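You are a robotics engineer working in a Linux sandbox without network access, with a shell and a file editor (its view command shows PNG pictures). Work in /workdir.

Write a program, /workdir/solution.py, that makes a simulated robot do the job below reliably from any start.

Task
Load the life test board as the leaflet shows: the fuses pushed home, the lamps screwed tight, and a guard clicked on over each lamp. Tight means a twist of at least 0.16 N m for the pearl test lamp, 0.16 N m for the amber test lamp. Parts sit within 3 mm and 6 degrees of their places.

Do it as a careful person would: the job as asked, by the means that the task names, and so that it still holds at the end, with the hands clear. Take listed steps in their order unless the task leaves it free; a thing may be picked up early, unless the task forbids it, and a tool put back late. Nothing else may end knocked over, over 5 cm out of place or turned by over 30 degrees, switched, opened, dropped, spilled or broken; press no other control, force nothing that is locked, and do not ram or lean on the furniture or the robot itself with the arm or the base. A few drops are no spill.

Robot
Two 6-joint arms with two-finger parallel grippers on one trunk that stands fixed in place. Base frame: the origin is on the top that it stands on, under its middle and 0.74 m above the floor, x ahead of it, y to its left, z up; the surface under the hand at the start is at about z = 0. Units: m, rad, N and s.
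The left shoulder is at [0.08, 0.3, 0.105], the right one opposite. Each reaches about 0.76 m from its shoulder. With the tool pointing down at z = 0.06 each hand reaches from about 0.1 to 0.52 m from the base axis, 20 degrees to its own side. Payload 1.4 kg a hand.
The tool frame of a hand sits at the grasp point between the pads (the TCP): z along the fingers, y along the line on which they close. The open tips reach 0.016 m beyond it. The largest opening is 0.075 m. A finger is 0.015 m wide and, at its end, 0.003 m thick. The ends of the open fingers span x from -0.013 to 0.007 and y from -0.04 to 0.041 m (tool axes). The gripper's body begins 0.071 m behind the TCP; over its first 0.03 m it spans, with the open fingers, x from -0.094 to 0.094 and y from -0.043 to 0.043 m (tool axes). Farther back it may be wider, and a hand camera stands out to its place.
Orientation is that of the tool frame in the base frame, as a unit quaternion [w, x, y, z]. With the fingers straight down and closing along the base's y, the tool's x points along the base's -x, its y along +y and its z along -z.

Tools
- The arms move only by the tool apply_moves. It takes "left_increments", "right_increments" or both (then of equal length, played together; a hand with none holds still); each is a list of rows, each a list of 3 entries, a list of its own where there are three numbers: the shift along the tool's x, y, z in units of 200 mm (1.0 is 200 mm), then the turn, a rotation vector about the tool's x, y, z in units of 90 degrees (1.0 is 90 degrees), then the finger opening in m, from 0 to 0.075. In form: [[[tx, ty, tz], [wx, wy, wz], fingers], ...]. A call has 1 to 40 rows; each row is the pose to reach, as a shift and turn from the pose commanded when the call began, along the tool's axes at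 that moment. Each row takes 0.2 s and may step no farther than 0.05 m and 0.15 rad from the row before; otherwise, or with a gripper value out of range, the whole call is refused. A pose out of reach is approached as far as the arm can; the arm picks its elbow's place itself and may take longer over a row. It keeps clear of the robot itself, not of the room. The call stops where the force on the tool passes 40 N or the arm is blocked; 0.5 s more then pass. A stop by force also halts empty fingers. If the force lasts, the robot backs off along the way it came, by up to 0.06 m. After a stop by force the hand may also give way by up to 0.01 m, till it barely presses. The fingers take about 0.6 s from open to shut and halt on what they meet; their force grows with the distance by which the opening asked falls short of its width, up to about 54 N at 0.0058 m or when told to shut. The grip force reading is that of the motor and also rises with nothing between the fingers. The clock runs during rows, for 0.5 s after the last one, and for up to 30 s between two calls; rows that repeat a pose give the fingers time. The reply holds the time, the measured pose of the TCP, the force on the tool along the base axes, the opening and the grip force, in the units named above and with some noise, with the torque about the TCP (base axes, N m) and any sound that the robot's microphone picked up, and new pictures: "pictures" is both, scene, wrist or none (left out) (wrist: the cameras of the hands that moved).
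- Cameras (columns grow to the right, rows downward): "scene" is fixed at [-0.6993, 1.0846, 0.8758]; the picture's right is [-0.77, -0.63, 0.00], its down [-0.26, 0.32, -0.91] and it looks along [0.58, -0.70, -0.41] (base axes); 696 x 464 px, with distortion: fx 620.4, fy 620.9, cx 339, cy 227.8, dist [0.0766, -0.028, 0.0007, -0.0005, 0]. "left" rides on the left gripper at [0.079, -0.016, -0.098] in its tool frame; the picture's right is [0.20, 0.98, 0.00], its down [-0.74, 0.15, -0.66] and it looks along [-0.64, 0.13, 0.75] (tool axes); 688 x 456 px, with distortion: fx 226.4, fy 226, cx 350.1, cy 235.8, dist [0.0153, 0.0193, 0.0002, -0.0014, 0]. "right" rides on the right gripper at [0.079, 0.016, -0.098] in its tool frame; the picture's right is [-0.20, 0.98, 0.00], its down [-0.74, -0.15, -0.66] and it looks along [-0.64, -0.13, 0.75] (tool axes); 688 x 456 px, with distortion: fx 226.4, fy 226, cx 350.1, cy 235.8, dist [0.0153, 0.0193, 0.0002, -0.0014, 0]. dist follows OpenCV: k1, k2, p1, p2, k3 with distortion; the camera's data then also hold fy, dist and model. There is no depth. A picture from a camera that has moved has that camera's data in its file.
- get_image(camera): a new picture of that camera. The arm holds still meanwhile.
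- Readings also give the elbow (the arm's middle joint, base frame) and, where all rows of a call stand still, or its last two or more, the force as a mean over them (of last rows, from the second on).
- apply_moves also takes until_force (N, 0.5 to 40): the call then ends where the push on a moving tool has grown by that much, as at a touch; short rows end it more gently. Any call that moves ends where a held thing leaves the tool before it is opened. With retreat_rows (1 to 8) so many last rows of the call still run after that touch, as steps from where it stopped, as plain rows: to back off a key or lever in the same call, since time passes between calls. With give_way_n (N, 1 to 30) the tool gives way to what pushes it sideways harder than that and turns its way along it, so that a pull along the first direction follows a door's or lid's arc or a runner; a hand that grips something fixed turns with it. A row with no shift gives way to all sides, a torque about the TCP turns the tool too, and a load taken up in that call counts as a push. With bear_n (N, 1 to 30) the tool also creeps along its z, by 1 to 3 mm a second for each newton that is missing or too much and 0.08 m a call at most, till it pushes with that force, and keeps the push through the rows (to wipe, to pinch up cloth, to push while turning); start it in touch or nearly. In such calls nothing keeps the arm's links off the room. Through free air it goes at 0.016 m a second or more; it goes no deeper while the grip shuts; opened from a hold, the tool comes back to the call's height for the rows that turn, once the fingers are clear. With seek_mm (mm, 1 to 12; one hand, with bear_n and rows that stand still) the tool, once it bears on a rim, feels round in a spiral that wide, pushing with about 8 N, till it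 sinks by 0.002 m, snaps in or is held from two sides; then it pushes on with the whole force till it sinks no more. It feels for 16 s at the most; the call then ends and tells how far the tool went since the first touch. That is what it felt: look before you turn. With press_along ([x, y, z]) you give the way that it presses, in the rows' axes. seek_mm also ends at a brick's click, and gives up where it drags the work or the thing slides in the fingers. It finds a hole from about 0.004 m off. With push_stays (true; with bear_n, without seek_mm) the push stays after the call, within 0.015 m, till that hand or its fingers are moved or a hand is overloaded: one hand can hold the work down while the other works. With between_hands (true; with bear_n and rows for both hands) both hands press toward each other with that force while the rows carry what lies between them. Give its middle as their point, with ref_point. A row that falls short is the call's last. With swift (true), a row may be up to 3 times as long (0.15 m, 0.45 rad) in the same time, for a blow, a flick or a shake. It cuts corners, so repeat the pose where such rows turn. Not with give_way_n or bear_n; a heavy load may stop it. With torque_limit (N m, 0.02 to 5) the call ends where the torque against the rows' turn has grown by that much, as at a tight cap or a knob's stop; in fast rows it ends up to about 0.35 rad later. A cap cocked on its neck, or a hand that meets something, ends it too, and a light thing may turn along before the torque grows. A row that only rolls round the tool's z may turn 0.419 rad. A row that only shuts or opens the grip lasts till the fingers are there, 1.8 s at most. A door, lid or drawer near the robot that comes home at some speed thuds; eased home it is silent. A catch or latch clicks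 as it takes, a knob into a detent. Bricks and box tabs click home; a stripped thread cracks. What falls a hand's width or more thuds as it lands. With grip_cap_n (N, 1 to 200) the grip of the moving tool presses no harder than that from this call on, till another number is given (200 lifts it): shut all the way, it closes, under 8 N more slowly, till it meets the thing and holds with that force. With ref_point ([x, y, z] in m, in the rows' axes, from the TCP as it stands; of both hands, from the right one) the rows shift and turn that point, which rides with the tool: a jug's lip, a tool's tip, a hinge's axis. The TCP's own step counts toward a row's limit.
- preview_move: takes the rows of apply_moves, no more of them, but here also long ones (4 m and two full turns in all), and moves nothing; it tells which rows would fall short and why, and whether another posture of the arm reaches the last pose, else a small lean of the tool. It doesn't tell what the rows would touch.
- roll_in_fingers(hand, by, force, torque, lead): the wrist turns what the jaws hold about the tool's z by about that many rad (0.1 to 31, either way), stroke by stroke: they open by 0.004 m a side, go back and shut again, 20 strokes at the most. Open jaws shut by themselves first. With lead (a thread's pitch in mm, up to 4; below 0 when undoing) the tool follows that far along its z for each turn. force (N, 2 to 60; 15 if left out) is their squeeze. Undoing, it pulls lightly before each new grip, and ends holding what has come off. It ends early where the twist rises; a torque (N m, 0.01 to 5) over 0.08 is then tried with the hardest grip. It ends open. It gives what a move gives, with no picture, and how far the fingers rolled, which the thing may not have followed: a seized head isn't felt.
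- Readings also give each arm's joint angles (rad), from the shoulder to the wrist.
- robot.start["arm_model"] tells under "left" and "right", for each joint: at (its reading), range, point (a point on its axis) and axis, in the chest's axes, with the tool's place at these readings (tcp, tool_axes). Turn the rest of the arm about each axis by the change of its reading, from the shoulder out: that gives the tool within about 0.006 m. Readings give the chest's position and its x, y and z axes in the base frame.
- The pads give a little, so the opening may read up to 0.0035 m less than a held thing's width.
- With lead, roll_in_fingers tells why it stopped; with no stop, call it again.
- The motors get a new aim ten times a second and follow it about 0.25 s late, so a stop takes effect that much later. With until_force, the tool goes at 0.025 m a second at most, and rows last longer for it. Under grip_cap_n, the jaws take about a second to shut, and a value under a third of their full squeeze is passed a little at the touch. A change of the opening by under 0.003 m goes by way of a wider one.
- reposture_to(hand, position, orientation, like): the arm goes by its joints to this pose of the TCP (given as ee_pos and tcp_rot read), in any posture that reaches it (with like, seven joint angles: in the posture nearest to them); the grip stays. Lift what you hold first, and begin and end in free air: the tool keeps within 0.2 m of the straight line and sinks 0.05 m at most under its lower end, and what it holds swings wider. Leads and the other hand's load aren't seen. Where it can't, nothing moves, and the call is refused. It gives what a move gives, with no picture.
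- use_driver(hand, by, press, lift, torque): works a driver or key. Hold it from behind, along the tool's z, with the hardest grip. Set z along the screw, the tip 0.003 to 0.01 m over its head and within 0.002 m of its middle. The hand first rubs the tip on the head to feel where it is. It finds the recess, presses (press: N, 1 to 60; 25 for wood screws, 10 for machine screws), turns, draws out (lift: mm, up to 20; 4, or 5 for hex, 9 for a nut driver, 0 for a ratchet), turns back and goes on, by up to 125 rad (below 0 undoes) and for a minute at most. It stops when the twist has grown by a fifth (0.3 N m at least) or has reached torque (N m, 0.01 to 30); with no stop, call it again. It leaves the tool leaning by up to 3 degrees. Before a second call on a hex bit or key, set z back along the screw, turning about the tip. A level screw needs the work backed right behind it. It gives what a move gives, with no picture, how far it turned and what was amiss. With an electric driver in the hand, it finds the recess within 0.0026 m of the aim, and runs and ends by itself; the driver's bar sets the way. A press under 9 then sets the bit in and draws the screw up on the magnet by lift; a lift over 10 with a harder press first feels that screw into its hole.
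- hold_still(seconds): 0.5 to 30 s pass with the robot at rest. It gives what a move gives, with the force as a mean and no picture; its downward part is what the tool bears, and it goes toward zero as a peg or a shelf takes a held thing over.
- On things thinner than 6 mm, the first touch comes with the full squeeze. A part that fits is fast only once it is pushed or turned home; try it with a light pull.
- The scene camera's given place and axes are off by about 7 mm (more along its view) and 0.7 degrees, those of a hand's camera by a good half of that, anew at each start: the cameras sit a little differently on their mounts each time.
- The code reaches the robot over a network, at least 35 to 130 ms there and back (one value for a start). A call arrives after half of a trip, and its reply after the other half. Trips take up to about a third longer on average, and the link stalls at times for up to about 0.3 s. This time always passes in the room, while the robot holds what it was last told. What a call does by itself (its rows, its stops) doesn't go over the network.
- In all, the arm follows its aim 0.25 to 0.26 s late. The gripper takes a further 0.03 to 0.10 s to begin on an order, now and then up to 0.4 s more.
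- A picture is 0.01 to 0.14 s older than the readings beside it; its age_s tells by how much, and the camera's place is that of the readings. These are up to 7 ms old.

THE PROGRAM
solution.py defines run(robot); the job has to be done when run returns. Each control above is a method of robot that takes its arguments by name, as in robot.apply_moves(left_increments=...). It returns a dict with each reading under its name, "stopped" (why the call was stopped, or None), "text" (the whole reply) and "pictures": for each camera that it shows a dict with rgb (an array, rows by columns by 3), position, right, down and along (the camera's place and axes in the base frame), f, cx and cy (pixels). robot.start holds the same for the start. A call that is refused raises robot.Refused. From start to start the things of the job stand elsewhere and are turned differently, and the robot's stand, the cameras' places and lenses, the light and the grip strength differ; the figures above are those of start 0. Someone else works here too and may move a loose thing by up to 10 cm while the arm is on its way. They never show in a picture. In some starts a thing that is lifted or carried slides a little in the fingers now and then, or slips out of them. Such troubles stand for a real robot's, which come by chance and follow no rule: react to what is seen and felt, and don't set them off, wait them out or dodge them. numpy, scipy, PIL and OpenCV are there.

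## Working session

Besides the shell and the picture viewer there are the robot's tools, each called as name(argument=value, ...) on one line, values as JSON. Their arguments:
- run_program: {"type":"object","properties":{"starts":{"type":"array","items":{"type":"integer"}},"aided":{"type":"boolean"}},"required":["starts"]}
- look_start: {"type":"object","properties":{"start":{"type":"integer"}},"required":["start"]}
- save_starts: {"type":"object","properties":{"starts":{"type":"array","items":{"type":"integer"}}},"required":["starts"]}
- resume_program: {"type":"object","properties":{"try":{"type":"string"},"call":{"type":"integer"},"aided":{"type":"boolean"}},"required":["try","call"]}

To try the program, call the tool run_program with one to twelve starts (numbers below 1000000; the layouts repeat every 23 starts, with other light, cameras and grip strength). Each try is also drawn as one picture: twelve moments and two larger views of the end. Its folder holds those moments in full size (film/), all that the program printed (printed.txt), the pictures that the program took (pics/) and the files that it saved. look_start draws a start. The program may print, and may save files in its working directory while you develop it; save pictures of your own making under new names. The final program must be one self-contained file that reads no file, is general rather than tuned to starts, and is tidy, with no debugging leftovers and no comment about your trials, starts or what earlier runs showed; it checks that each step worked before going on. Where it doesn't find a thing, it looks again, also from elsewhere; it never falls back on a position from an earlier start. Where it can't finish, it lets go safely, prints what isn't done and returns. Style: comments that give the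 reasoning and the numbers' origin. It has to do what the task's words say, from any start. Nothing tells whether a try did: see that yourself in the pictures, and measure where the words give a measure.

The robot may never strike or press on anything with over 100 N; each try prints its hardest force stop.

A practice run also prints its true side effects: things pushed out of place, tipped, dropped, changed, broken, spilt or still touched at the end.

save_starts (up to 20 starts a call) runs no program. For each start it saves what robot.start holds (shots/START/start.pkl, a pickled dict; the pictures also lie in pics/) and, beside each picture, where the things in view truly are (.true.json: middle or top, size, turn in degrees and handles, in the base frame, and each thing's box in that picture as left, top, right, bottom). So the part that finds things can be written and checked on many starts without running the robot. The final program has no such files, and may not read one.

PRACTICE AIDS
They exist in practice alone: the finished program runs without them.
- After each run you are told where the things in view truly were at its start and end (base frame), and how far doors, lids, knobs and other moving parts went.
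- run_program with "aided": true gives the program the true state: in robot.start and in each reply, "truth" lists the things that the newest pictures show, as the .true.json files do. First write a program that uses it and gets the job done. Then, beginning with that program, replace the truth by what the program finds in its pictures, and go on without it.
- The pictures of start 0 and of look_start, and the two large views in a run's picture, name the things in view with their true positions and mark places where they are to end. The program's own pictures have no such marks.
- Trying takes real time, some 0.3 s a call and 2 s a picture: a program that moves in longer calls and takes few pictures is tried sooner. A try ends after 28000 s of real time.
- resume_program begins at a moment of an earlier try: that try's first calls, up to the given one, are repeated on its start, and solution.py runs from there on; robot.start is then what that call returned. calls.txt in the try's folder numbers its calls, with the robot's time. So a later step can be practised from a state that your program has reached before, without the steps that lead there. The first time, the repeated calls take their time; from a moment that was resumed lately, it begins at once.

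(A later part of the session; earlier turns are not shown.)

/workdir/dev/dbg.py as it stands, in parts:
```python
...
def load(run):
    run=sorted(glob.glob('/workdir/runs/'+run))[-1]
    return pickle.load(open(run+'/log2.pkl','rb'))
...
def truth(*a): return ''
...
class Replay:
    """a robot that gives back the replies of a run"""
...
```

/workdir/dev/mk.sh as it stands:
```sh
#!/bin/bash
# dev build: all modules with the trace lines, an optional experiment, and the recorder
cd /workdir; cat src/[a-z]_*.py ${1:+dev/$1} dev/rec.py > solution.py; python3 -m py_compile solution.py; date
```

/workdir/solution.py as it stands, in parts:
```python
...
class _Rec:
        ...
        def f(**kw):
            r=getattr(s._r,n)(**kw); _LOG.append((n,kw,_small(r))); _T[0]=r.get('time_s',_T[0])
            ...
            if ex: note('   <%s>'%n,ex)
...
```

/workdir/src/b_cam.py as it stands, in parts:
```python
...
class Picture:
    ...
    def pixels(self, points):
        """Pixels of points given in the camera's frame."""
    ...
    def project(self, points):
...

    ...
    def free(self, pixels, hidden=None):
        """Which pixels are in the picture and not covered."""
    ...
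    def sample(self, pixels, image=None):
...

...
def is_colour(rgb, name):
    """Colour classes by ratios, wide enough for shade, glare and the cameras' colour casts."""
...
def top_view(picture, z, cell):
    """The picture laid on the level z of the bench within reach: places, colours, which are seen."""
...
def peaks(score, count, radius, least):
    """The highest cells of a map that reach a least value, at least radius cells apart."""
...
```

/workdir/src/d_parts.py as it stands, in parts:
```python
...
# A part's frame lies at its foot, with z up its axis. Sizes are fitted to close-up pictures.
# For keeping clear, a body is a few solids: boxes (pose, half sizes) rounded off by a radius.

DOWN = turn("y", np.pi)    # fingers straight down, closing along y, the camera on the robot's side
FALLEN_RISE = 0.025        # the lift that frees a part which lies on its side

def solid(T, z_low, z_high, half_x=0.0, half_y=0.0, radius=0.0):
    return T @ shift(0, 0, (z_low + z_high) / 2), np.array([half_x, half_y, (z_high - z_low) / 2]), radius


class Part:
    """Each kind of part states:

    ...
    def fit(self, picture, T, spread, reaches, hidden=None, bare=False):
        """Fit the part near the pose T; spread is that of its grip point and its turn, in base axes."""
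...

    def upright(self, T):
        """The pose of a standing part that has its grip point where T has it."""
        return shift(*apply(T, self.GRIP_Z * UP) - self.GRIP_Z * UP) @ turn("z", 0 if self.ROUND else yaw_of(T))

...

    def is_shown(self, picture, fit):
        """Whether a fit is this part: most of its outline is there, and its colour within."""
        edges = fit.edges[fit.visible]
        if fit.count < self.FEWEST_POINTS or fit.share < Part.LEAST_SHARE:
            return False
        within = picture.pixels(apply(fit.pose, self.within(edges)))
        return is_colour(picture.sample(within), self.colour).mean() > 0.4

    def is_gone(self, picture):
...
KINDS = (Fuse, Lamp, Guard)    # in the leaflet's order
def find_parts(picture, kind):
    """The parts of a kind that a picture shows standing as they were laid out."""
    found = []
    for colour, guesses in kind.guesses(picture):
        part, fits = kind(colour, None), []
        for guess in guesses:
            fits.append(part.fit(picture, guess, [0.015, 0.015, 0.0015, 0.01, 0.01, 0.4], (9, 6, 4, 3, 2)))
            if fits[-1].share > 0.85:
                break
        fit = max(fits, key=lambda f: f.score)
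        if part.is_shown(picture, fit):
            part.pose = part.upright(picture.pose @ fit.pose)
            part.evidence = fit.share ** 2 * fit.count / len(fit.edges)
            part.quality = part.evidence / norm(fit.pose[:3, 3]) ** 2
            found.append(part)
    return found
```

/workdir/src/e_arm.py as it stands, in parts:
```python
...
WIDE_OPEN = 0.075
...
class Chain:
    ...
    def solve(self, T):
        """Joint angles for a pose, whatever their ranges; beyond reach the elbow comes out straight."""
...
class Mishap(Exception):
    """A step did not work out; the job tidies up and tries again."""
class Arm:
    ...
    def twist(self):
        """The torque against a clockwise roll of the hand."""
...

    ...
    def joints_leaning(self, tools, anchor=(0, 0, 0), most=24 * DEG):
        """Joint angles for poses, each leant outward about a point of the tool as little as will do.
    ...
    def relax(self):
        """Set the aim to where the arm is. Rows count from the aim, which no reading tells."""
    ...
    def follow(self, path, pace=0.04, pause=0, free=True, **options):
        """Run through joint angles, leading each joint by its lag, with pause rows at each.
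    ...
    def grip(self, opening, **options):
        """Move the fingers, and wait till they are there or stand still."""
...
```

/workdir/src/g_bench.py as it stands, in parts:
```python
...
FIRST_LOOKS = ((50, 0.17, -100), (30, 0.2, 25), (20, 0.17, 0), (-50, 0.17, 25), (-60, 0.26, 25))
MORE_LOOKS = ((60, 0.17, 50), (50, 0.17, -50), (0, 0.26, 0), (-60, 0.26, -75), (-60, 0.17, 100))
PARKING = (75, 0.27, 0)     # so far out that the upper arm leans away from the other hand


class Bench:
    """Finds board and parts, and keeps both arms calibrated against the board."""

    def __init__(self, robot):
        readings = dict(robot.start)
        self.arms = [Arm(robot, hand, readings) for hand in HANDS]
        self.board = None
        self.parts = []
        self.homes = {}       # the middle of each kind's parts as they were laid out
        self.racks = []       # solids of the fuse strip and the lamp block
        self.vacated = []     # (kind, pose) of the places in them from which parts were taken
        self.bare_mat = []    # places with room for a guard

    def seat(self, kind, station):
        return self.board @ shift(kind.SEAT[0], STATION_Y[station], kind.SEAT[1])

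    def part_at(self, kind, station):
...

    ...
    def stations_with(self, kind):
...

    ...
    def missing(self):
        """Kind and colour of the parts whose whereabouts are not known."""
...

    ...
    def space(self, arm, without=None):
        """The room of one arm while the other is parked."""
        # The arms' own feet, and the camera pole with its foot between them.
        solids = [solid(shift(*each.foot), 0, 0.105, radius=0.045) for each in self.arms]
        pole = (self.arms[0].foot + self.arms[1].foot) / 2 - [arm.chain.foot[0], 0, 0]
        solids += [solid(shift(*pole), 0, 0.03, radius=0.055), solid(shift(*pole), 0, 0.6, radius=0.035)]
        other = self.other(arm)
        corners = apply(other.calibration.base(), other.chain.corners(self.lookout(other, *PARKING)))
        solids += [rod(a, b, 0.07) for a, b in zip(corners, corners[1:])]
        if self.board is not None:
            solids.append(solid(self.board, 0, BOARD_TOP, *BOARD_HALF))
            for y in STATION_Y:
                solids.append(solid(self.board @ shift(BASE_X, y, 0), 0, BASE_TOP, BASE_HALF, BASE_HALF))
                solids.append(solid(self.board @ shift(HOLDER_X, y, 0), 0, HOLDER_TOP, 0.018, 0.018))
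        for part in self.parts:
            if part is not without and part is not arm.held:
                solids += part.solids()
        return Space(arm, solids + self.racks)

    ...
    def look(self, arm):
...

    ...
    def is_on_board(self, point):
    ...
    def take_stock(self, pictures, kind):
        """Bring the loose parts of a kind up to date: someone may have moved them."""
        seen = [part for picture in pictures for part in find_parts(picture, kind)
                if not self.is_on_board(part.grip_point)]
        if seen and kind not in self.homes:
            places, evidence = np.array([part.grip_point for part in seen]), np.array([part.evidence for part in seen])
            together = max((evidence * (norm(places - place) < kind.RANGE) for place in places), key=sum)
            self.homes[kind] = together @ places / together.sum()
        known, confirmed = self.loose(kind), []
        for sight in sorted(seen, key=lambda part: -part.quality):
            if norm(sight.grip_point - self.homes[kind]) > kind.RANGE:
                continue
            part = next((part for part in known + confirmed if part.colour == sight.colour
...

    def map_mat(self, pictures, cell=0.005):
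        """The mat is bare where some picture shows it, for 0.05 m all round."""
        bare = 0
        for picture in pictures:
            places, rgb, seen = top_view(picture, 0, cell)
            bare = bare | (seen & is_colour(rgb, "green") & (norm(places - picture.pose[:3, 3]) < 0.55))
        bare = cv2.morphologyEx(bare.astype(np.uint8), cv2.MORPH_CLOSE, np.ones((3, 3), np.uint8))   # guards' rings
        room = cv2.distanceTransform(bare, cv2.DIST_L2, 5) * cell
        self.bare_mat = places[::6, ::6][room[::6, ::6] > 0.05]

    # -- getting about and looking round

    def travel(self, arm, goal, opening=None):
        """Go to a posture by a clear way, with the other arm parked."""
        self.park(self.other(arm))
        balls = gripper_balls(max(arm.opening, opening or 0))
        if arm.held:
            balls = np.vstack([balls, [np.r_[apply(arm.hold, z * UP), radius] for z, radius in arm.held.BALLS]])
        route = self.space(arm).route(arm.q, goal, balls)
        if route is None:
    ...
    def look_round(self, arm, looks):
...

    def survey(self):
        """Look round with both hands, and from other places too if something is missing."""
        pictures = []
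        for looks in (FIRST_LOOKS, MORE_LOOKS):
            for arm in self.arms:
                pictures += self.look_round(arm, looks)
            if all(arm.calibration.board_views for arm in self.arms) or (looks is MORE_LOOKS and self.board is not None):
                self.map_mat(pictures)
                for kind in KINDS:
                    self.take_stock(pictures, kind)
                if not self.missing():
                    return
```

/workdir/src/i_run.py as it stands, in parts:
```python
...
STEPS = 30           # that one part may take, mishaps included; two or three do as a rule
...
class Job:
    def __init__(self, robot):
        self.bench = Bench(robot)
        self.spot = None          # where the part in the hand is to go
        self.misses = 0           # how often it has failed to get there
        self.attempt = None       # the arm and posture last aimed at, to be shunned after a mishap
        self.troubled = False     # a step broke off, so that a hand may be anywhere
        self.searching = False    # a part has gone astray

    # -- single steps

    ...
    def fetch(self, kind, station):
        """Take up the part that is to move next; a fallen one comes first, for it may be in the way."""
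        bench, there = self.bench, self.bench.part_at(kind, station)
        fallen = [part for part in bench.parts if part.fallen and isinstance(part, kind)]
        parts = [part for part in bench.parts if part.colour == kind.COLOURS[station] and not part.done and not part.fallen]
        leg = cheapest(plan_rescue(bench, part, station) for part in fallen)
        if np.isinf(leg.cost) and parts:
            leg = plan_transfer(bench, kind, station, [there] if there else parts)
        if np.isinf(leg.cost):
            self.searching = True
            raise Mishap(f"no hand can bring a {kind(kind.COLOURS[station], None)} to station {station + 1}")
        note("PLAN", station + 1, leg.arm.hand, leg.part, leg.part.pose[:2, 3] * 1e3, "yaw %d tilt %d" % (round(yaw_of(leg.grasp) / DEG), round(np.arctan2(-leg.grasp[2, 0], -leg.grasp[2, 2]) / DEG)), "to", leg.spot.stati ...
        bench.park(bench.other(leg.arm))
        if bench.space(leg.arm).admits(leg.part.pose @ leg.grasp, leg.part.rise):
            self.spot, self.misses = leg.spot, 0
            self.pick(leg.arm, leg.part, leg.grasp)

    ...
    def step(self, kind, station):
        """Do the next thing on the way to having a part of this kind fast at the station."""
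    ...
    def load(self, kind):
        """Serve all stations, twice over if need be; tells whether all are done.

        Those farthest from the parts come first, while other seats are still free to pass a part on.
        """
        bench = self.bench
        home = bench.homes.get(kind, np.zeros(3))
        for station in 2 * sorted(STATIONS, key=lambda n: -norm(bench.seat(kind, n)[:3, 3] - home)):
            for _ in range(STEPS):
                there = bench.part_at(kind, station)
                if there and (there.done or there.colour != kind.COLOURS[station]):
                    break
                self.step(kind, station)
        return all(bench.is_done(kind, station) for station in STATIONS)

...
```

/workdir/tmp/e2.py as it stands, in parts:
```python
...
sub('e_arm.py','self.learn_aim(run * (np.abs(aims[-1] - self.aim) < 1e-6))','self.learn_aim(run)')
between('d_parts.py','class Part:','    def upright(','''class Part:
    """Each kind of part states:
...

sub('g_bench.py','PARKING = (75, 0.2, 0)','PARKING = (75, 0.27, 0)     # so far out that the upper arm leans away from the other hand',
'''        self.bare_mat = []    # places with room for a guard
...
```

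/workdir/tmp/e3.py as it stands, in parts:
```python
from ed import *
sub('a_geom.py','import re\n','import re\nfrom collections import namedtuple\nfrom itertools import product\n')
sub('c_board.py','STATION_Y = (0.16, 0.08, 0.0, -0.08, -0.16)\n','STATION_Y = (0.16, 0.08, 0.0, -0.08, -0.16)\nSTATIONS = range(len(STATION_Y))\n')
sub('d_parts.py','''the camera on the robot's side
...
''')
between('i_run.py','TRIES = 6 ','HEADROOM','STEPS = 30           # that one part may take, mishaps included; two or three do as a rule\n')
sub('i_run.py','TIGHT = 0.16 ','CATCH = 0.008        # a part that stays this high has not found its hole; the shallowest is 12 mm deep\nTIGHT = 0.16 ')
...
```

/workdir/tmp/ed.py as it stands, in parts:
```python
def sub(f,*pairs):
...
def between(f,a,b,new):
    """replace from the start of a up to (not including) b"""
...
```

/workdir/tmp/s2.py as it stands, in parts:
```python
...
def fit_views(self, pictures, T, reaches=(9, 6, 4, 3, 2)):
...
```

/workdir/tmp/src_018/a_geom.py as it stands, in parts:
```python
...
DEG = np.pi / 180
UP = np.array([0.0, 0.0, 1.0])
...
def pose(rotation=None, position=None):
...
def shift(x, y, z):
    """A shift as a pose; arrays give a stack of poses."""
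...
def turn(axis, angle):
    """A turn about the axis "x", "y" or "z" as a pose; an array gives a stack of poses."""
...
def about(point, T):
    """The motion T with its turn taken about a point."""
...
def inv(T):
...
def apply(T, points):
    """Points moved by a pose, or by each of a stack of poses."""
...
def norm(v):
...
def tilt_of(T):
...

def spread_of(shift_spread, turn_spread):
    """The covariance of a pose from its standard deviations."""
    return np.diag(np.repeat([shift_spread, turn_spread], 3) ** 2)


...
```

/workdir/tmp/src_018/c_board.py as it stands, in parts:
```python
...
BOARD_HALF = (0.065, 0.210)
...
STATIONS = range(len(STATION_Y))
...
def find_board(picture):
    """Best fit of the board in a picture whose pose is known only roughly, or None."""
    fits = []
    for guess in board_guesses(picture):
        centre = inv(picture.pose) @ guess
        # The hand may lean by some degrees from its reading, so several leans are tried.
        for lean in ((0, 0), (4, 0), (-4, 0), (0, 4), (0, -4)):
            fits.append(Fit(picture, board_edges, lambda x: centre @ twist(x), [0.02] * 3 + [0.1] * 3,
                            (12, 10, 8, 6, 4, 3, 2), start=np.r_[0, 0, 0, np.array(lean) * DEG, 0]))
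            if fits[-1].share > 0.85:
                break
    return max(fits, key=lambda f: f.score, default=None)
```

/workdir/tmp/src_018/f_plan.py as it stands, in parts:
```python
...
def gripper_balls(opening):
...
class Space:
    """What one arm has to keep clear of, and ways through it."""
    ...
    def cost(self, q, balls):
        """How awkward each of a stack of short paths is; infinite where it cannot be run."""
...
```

View /workdir/tmp/m.png

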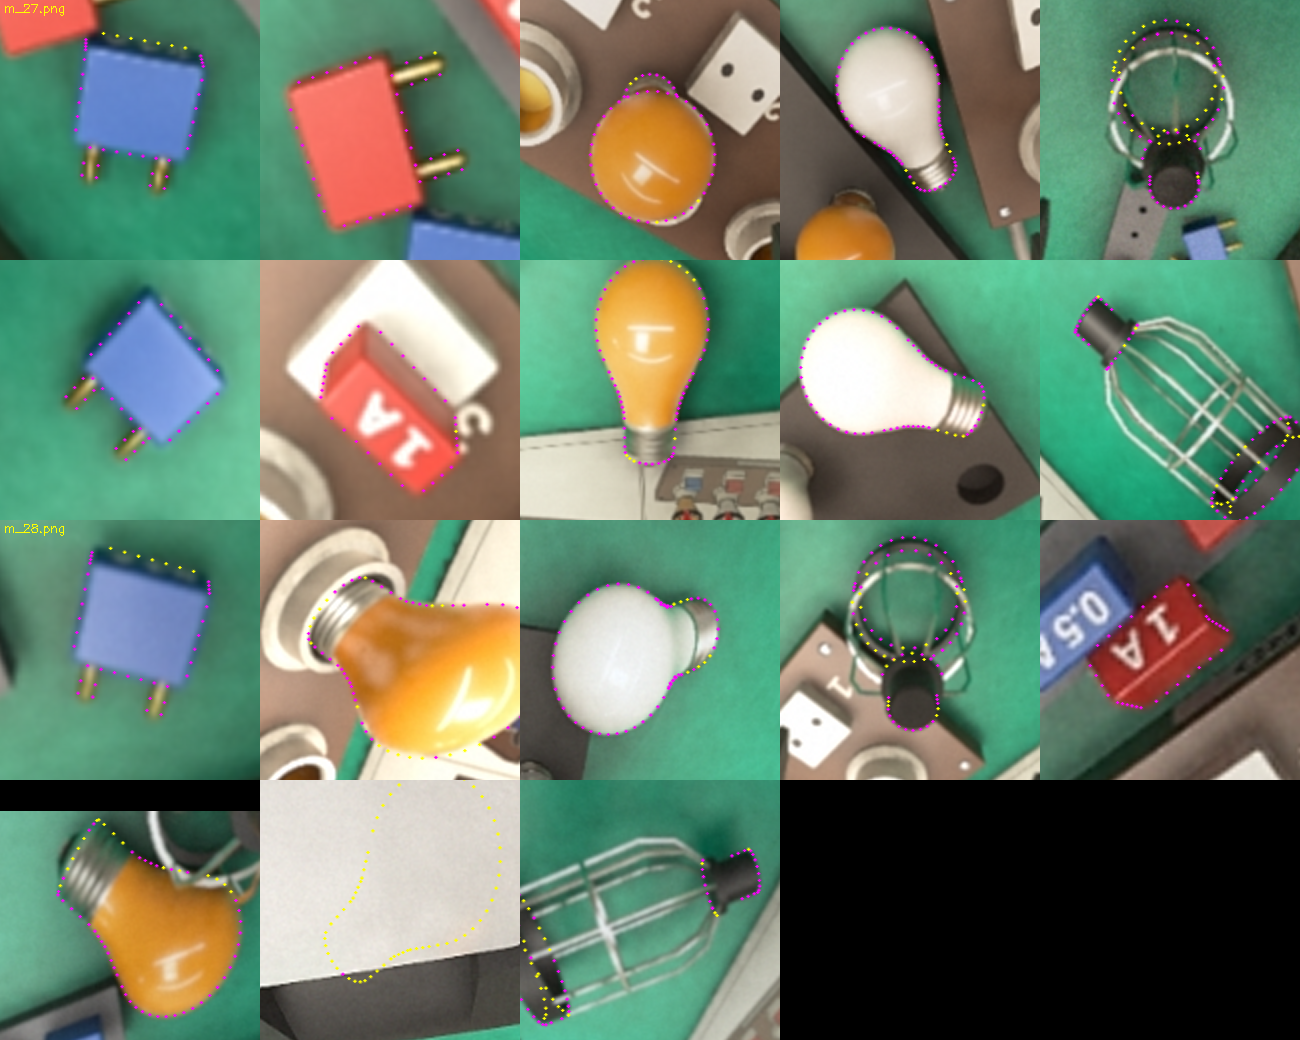

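```bash
cd /workdir/tmp && python3 - <<'E'
from ed import *
sub('d_parts.py','''    def upright(self, T):
''','''    def fit_views(self, pictures, T, reaches):
        """Fit the part to several pictures at once; gives how well it agrees (0 to 1) and its pose."""
        wide = spread_of(0.01, 0.3)
        for reach in reaches:
            fits = [self.fit(picture, T, wide, [reach], bare=True) for picture in pictures]
            x = np.linalg.solve(np.linalg.inv(wide) + sum(fit.information for fit in fits),
                                sum(np.linalg.solve(fit.covariance, fit.x) for fit in fits))
            T = about(apply(T, self.GRIP_Z * UP), twist(x)) @ T
        fits = [self.fit(picture, T, spread_of(0.001, 0.01), [2], bare=True) for picture in pictures]
        coloured = np.mean([self.coloured(picture, fit.pose, fit.edges) for picture, fit in zip(pictures, fits)])
        return np.mean([fit.matched.mean() for fit in fits]) * min(1, coloured / 0.6), T

    def search(self, pictures, point):
        """The same for a part that lies any way round with its grip point near that point."""
        around = point + 0.02 * np.vstack([np.eye(3), -np.eye(3)])
        views = sorted((picture for picture in pictures if apply(inv(picture.pose), point)[2] > 0.05
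                        and picture.free(picture.project(around)).all()), key=lambda p: norm(p.pose[:3, 3] - point))[:3]
        if len(views) < 2:
            return 0.0, None
        turns = product(range(0, 360, 15 if self.ROUND else 30), (0.15, 0.7, self.LYING[1]), (0,) if self.ROUND else (0, 90))
        starts = [shift(*point) @ turn("z", heading * DEG) @ turn("y", tilt) @ turn("z", roll * DEG)
                  @ shift(0, 0, -self.GRIP_Z) for heading, tilt, roll in turns]
        rough = sorted((self.fit_views(views[:2], T, (9, 5)) for T in starts), key=lambda fit: -fit[0])
        return max((self.fit_views(views, T, (6, 4, 3, 2)) for _, T in rough[:6]), key=lambda fit: fit[0])

    def upright(self, T):
''',
'''    def is_shown(self, picture, fit):
        """Whether a fit is this part: most of its outline is there, and its colour within."""
        edges = fit.edges[fit.visible]
        if fit.count < self.FEWEST_POINTS or fit.share < Part.LEAST_SHARE:
            return False
        within = picture.pixels(apply(fit.pose, self.within(edges)))
        return is_colour(picture.sample(within), self.colour).mean() > 0.4
''','''    def coloured(self, picture, local, edges):
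        """The share of the part's colour within these edges, at a pose in the camera's frame."""
        return is_colour(picture.sample(picture.pixels(apply(local, self.within(edges)))), self.colour).mean()

    def is_shown(self, picture, fit):
        """Whether a fit is this part: most of its outline is there, and its colour within."""
        return (fit.count >= self.FEWEST_POINTS and fit.share >= Part.LEAST_SHARE
                and self.coloured(picture, fit.pose, fit.edges[fit.visible]) > 0.4)
''',
'''            found.append(part)
    return found
''','''            found.append(part)
    return found


def colour_map(pictures, colour, z, cell):
    """How far the pictures, the near ones above all, agree on a colour at each place of a level."""
    total, weights = 0, 10      # as if one more picture, from 0.3 m, showed nothing
    for picture in pictures:
        places, rgb, seen = top_view(picture, z, cell)
        weight = seen / (norm(places - picture.pose[:3, 3]) ** 2 + 0.01)
        total, weights = total + weight * is_colour(rgb, colour), weights + weight
    return total / weights


def new_patches(pictures, earlier, kind, colour, cell=0.005):
    """The points at which a patch of a part's colour has turned up since the earlier pictures."""
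    levels = np.arange(kind.LYING[0], kind.GRIP_Z + 0.045, kind.BLOB)
    gain = np.array([cv2.GaussianBlur(colour_map(pictures, colour, z, cell) - colour_map(earlier, colour, z, cell),
                                      None, kind.BLOB / 2 / cell) for z in levels])
    places = top_view(pictures[0], 0, cell)[0]
    return [places[i, j] + levels[gain[:, i, j].argmax()] * UP for _, i, j in peaks(gain.max(0), 16, 9, 0.25)]
''')
sub('g_bench.py','''        self.racks = []       # solids of the fuse strip and the lamp block
''','''        self.racks = []       # solids of the fuse strip and the lamp block
        self.leaflet = []     # and that of the leaflet
''',
'''        self.bare_mat = []    # places with room for a guard
''','''        self.bare_mat = []    # places with room for a guard
        self.first_pictures = []
''',
'return Space(arm, solids + self.racks)','return Space(arm, solids + self.racks + self.leaflet)',
'''        seen = [part for picture in pictures for part in find_parts(picture, kind)
                if not self.is_on_board(part.grip_point)]
''','''        fallen = [part.grip_point for part in self.parts if part.fallen and isinstance(part, kind)]
        seen = [part for picture in pictures for part in find_parts(picture, kind) if not self.is_on_board(part.grip_point)
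                and all(norm((part.grip_point - point)[:2]) > 0.035 for point in fallen)]
''')
between('g_bench.py','    def map_mat(','    # -- getting about','''    def map_mat(self, pictures, cell=0.005):
        """The mat is bare where some picture shows it; a part needs that for 0.05 m all round."""
        bare = white = 0
        for picture in pictures:
            places, rgb, seen = top_view(picture, 0, cell)
            bare = bare | (seen & is_colour(rgb, "green") & (norm(places - picture.pose[:3, 3]) < 0.55))
            white = white + (seen & is_colour(rgb, "pearl")) - 2 * (seen & is_colour(rgb, "green"))
        bare = cv2.morphologyEx(bare.astype(np.uint8), cv2.MORPH_CLOSE, np.ones((3, 3), np.uint8))   # guards' rings
        room = cv2.distanceTransform(bare, cv2.DIST_L2, 5) * cell
        self.bare_mat = places[::6, ::6][room[::6, ::6] > 0.05]
        # The leaflet, 0.42 by 0.33 m, leans back by 36 degrees from where the mat ends in white.
        x, y, _ = apply(inv(self.board), places[(white > 1) & (bare == 0)]).T
        behind = (x > BOARD_HALF[0] + 0.015) & (np.abs(y) < BOARD_HALF[1])
        if behind.sum() > 50:
            front = np.percentile(x[behind], 2)
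            first = np.percentile(y[behind & (x < front + 0.04)], 1)
            self.leaflet = [solid(self.board @ shift(front, first + 0.21, 0) @ turn("y", 36 * DEG), 0, 0.33, 0, 0.21)]

''')
between('g_bench.py','    def survey(',None,'''    def examine(self, part, pictures):
        """Look at a stray part from three sides to see how it lies, and whether it is one at all."""
        point, kind = part.grip_point, type(part)
        arm = min(self.arms, key=lambda arm: abs(norm(point - arm.foot) - 0.25))
        x, y, _ = point - arm.foot
        above = (shift(*arm.foot) @ turn("z", np.arctan2(y, x))
                 @ shift(np.clip(np.hypot(x, y), 0.17, 0.4), 0, point[2] + np.array([0.1, 0.14, 0.18])))
        for roll in (-80, 0, 80):
            postures = arm.joints_leaning(above @ turn("z", roll * DEG) @ DOWN, most=45 * DEG)
            for q in postures[self.space(arm).cost(postures[:, None], gripper_balls(WIDE_OPEN)) < 1][:1]:
                self.travel(arm, q, WIDE_OPEN)
                pictures = pictures + [self.look(arm)]
        agreement, T = part.search(pictures, point)
        note("   EXAMINED", part, round(agreement, 2), T is not None and (T[:3, 3] * 1e3, truth(self, part, T)))  #D
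        if agreement < LEAST_AGREEMENT:
            self.parts.remove(part)
            return
        part.pose = T if tilt_of(T) > 5 * DEG else part.upright(T)
        part.waiting, part.evidence = True, 1.0
        part.rise = max(FALLEN_RISE, kind.SEAT_RISE * (self.is_on_board(T[:3, 3]) and tilt_of(T) < 45 * DEG))
        for station in set(STATIONS) - self.stations_with(kind):
            if not part.fallen and norm((T - self.seat(kind, station))[:3, 3] * [1, 1, 0.4]) < 0.005:
                part.station = station

    def find_strays(self, pictures):
        for kind, colour in self.missing():
            def is_new(point):
                return all(norm(point - part.grip_point) > 2 * kind.BLOB for part in self.parts if part.colour == colour)

            fits = [kind(colour, None).search(pictures, point)
                    for point in filter(is_new, new_patches(pictures, self.first_pictures, kind, colour))]
            note("   strays", colour, [round(fit[0], 2) for fit in fits])  #D
            for agreement, T in sorted(fits, key=lambda fit: -fit[0])[:3]:
                part = kind(colour, T)
                if agreement > 0.7 * LEAST_AGREEMENT and (kind, colour) in self.missing() and is_new(part.grip_point):
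                    self.parts.append(part)
                    self.examine(part, pictures)

    def survey(self):
        """Look round with both hands, and from other places too if something is missing."""
        pictures = []
        for looks in (FIRST_LOOKS, MORE_LOOKS):
            for arm in self.arms:
                pictures += self.look_round(arm, looks)
            if all(arm.calibration.board_views for arm in self.arms) or (looks is MORE_LOOKS and self.board is not None):
                known = list(self.parts)
                self.map_mat(pictures)
                for kind in KINDS:
                    self.take_stock(pictures, kind)
                if self.first_pictures:
                    for part in [part for part in self.parts if part not in known]:
                        self.examine(part, pictures)
                    self.find_strays(pictures)
                if not self.missing():
                    break
        self.first_pictures = self.first_pictures or pictures


''')
sub('g_bench.py','''other hand


class Bench''','''other hand
LEAST_AGREEMENT = 0.48      # for a stray part; chance outlines among other things agree by up to 0.4


class Bench''')
sub('i_run.py','''        self.searching = False    # a part has gone astray
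''','''        self.searching = False    # a part has gone astray
        self.dead_ends = 0        # how often there was no way to serve the station
''',
'''            self.searching = True
            raise Mishap(f"no hand can bring a {kind(kind.COLOURS[station], None)} to station {station + 1}")
''','''            self.searching, self.dead_ends = True, self.dead_ends + 1
            raise Mishap(f"no {kind(kind.COLOURS[station], None)} is known that a hand can bring")
''',
'''            for _ in range(STEPS):
                there = bench.part_at(kind, station)
                if there and (there.done or there.colour != kind.COLOURS[station]):
''','''            self.dead_ends = 0
            for _ in range(STEPS):
                there = bench.part_at(kind, station)
                if self.dead_ends > 1 or (there and (there.done or there.colour != kind.COLOURS[station])):
''')
E
cat > s3.py <<'E'
exec(open('/workdir/dev/dbg.py').read())
note=lambda *a:None
for d in sorted(glob.glob('/workdir/runs/01[678]_*'))[int(sys.argv[1])::2]:
    run=d.split('/')[-1]; L,N=load(run); b=Bench(Replay(L))
    try:
        for a in b.arms: a.relax()
        ps=[p for a in b.arms for p in b.look_round(a,FIRST_LOOKS)]
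    except AssertionError: continue
    b.map_mat(ps); t=next((t for l in L for t in l[2].get('truth') or [] if t['name']=='leaflet'),None)
    W=shift(.3,round(b.board[1,3]*20)/20,0)@inv(b.board)
    print(run,t and (np.round(np.array(t['centre'])-(W@b.board)[:3,3],3),t['yaw']),b.leaflet and t and ((W@b.leaflet[0][0])[:3,3]-t['centre']).round(3))
E
export OMP_NUM_THREADS=1; (python3 s3.py 0 > o1.txt 2>&1 &  python3 s3.py 1 > o2.txt 2>&1; wait); cat o1.txt o2.txt
```

```text
016_start0 (array([0.287, 0.118, 0.133]), -94.0) [-0.108  0.035  0.   ]
016_start10 (array([0.317, 0.082, 0.133]), -92.0) [-0.136  0.112  0.   ]
016_start13 (array([0.265, 0.11 , 0.133]), -84.0) [-0.081 -0.018  0.   ]
016_start16 (array([0.288, 0.06 , 0.133]), -83.0) [-0.012 -0.018  0.   ]
016_start19 (array([0.262, 0.065, 0.133]), -87.0) [-0.08   0.006  0.   ]
016_start4 (array([0.306, 0.072, 0.133]), -82.0) [-0.126 -0.055  0.   ]
017_start24 None None
017_start28 (array([0.279, 0.099, 0.133]), -98.0) [-0.098 -0.082  0.   ]
018_start0 (array([0.287, 0.118, 0.133]), -94.0) [-0.108  0.03   0.   ]
018_start11 (array([0.253, 0.107, 0.133]), -84.0) [-0.073 -0.095  0.   ]
018_start15 (array([0.293, 0.124, 0.133]), -91.0) [ 0.003 -0.081  0.   ]
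018_start17 (array([0.257, 0.104, 0.133]), -92.0) [-0.076 -0.088  0.   ]
018_start3 (array([0.302, 0.047, 0.133]), -91.0) [-0.12   0.113  0.   ]
018_start6 (array([0.189, 0.06 , 0.133]), -89.0) [ 0.006 -0.     0.   ]
016_start1 (array([0.292, 0.083, 0.133]), -98.0) [-0.111 -0.024  0.   ]
016_start12 (array([0.255, 0.125, 0.133]), -89.0) [-0.074  0.018  0.   ]
016_start14 (array([0.24 , 0.112, 0.133]), -88.0) [-0.059 -0.05   0.   ]
016_start17 (array([0.257, 0.104, 0.133]), -92.0) [-0.076 -0.087  0.   ]
016_start21 (array([0.272, 0.056, 0.133]), -90.0) [-0.092 -0.03   0.   ]
016_start7 (array([0.241, 0.084, 0.133]), -91.0) [-0.06 -0.06  0.  ]
017_start27 (array([0.306, 0.072, 0.133]), -82.0) [-0.125 -0.057  0.   ]
017_start29 (array([0.189, 0.06 , 0.133]), -89.0) [ 0.004 -0.008  0.   ]
018_start10 None None
018_start13 (array([0.265, 0.11 , 0.133]), -84.0) [ 0.   -0.01  0.  ]
018_start16 (array([0.288, 0.06 , 0.133]), -83.0) [-0.107 -0.011  0.   ]
018_start2 (array([0.282, 0.077, 0.133]), -92.0) [ 0.002 -0.032  0.   ]
018_start4 (array([0.306, 0.072, 0.133]), -82.0) [-0.126 -0.058  0.   ]
018_start7 (array([0.241, 0.084, 0.133]), -91.0) [-0.06  -0.073  0.   ]
```

```bash
cd /workdir/tmp && python3 - <<'E'
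from ed import *
between('g_bench.py','        # The leaflet, 0.42','    # -- getting about','''        behind = apply(inv(self.board), places)[..., 0] > BOARD_HALF[0]
        self.leaflet = find_leaflet(places, (white > 1) & (bare == 0) & behind, cell)

''')
sub('d_parts.py','''

def solid(T, z_low, z_high, half_x=0.0, half_y=0.0, radius=0.0):
    return T @ shift(0, 0, (z_low + z_high) / 2), np.array([half_x, half_y, (z_high - z_low) / 2]), radius
''','','''# For keeping clear, a body is a few solids: boxes (pose, half sizes) rounded off by a radius.
''','')
sub('a_geom.py','''def spread_of(''','''def solid(T, z_low, z_high, half_x=0.0, half_y=0.0, radius=0.0):
    """For keeping clear, a body is a few solids: boxes (pose, half sizes) rounded off by a radius."""
    return T @ shift(0, 0, (z_low + z_high) / 2), np.array([half_x, half_y, (z_high - z_low) / 2]), radius


def spread_of(''')
sub('c_board.py','''    return max(fits, key=lambda f: f.score, default=None)
''','''    return max(fits, key=lambda f: f.score, default=None)


def find_leaflet(places, paper, cell):
    """The leaflet's solids: 0.42 by 0.33 m, it leans back by 36 degrees from the paper's near edge."""
    u, v = np.meshgrid(*[np.arange(-n, n + 1) * cell for n in (18, 50)], indexing="ij")
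    guesses = []
    for yaw in np.arange(-18, 19, 3) * DEG:
        x, y = u * np.cos(yaw) + v * np.sin(yaw), v * np.cos(yaw) - u * np.sin(yaw)
        kernel = (np.abs(x) < 0.04) * np.where((x > 0) & (np.abs(y) < 0.21 + x / 2), 1.0, -1.0)
        score = cv2.filter2D(paper.astype(np.float32), -1, kernel / (kernel > 0).sum(), borderType=cv2.BORDER_CONSTANT)
        guesses += [(value, shift(*places[i, j]) @ turn("z", yaw)) for value, i, j in peaks(score, 1, 1, 0.4)]
    return [solid(T @ turn("y", 36 * DEG), 0, 0.33, 0, 0.21) for _, T in sorted(guesses, key=lambda g: -g[0])[:1]]
''')
E
sed -i "s/-t\['centre'\]).round(3))/-t['centre']).round(3),b.leaflet and round(yaw_of(W@b.leaflet[0][0])\/DEG-90))/" s3.py
export OMP_NUM_THREADS=1; (python3 s3.py 0 > o1.txt 2>&1 &  python3 s3.py 1 > o2.txt 2>&1; wait); cat o1.txt o2.txt | sed 's/(array.*\]),//'
```

```text
016_start0  -94.0) [0.005 0.    0.   ] -92
016_start10  -92.0) [0.005 0.005 0.   ] -91
016_start13  -84.0) [0.003 0.001 0.   ] -85
016_start16  -83.0) [0.005 0.001 0.   ] -82
016_start19  -87.0) [ 0.004 -0.004  0.   ] -85
016_start4  -82.0) [0.005 0.001 0.   ] -82
017_start24 None None -97
017_start28  -98.0) [ 0.007 -0.001  0.   ] -101
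018_start0  -94.0) [0.005 0.001 0.   ] -92
018_start11  -84.0) [ 0.007 -0.002  0.   ] -85
018_start15  -91.0) [ 0.002 -0.002  0.   ] -92
018_start17  -92.0) [ 0.003 -0.001  0.   ] -92
018_start3  -91.0) [0.004 0.002 0.   ] -91
018_start6  -89.0) [0.003 0.004 0.   ] -88
016_start1  -98.0) [ 0.004 -0.004  0.   ] -99
016_start12  -89.0) [0.003 0.003 0.   ] -88
016_start14  -88.0) [ 0.005 -0.006  0.   ] -89
016_start17  -92.0) [ 0.003 -0.002  0.   ] -93
016_start21  -90.0) [ 0.003 -0.001  0.   ] -90
016_start7  -91.0) [-0.001 -0.002  0.   ] -90
017_start27  -82.0) [ 0.005 -0.002  0.   ] -83
017_start29  -89.0) [ 0.004 -0.001  0.   ] -88
018_start10 None None -91
018_start13  -84.0) [0.003 0.    0.   ] -85
018_start16  -83.0) [0.004 0.002 0.   ] -82
018_start2  -92.0) [0.004 0.004 0.   ] -92
018_start4  -82.0) [ 0.005 -0.     0.   ] -83
018_start7  -91.0) [-0.001  0.003  0.   ] -90
```

```bash
cd /workdir && cat > dev/x7.py <<'E'

def run(robot):
    job=Job(robot); b=job.bench; rng=np.random.default_rng(int(robot.start['pictures']['scene']['f']*100))
    for a in b.arms: a.relax()
    b.survey(); pending=[]; travel=b.travel
    def slippery(arm,goal,opening=None):
        if arm.held and pending:
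            pending.clear(); f=arm.follow
            def cut(route,**kw):
                P=np.vstack([arm.q,route]); s=rng.uniform(.2,.97)*(len(P)-1); i=int(s)
                return f(list(P[1:i+1])+[P[i]+(s-i)*(P[i+1]-P[i])],**kw)
            arm.follow=cut
            try: travel(arm,goal,opening)
            finally: arm.follow=f
            arm.grip(arm.opening+.012); arm.follow([arm.joints_leaning(shift(0,0,.02)@arm.tool)]); arm.grip(0)
        travel(arm,goal,opening)
    b.travel=slippery; out=[]
    for kind in KINDS:
        st=int(rng.integers(5)); pending.append(1); job.dead_ends=0
        for _ in range(16):
            there=b.part_at(kind,st)
            if job.dead_ends>1 or (there and (there.done or kind is Lamp)): break
            job.step(kind,st)
        out.append('%s:%s%s%s'%(kind.name,'ok' if there else 'FAIL','+fallen'*sum(p.fallen for p in b.parts if isinstance(p,kind)),'+missing'*sum(k is kind for k,c in b.missing())))
        if any(a.held for a in b.arms): break
    note('NOTE',*out); print(*out)
_print=print
def print(*a):
    if not str(a[0]).startswith('Station'): _print(*a)
E
dev/mk.sh x7.py
```

```text
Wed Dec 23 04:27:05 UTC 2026
```

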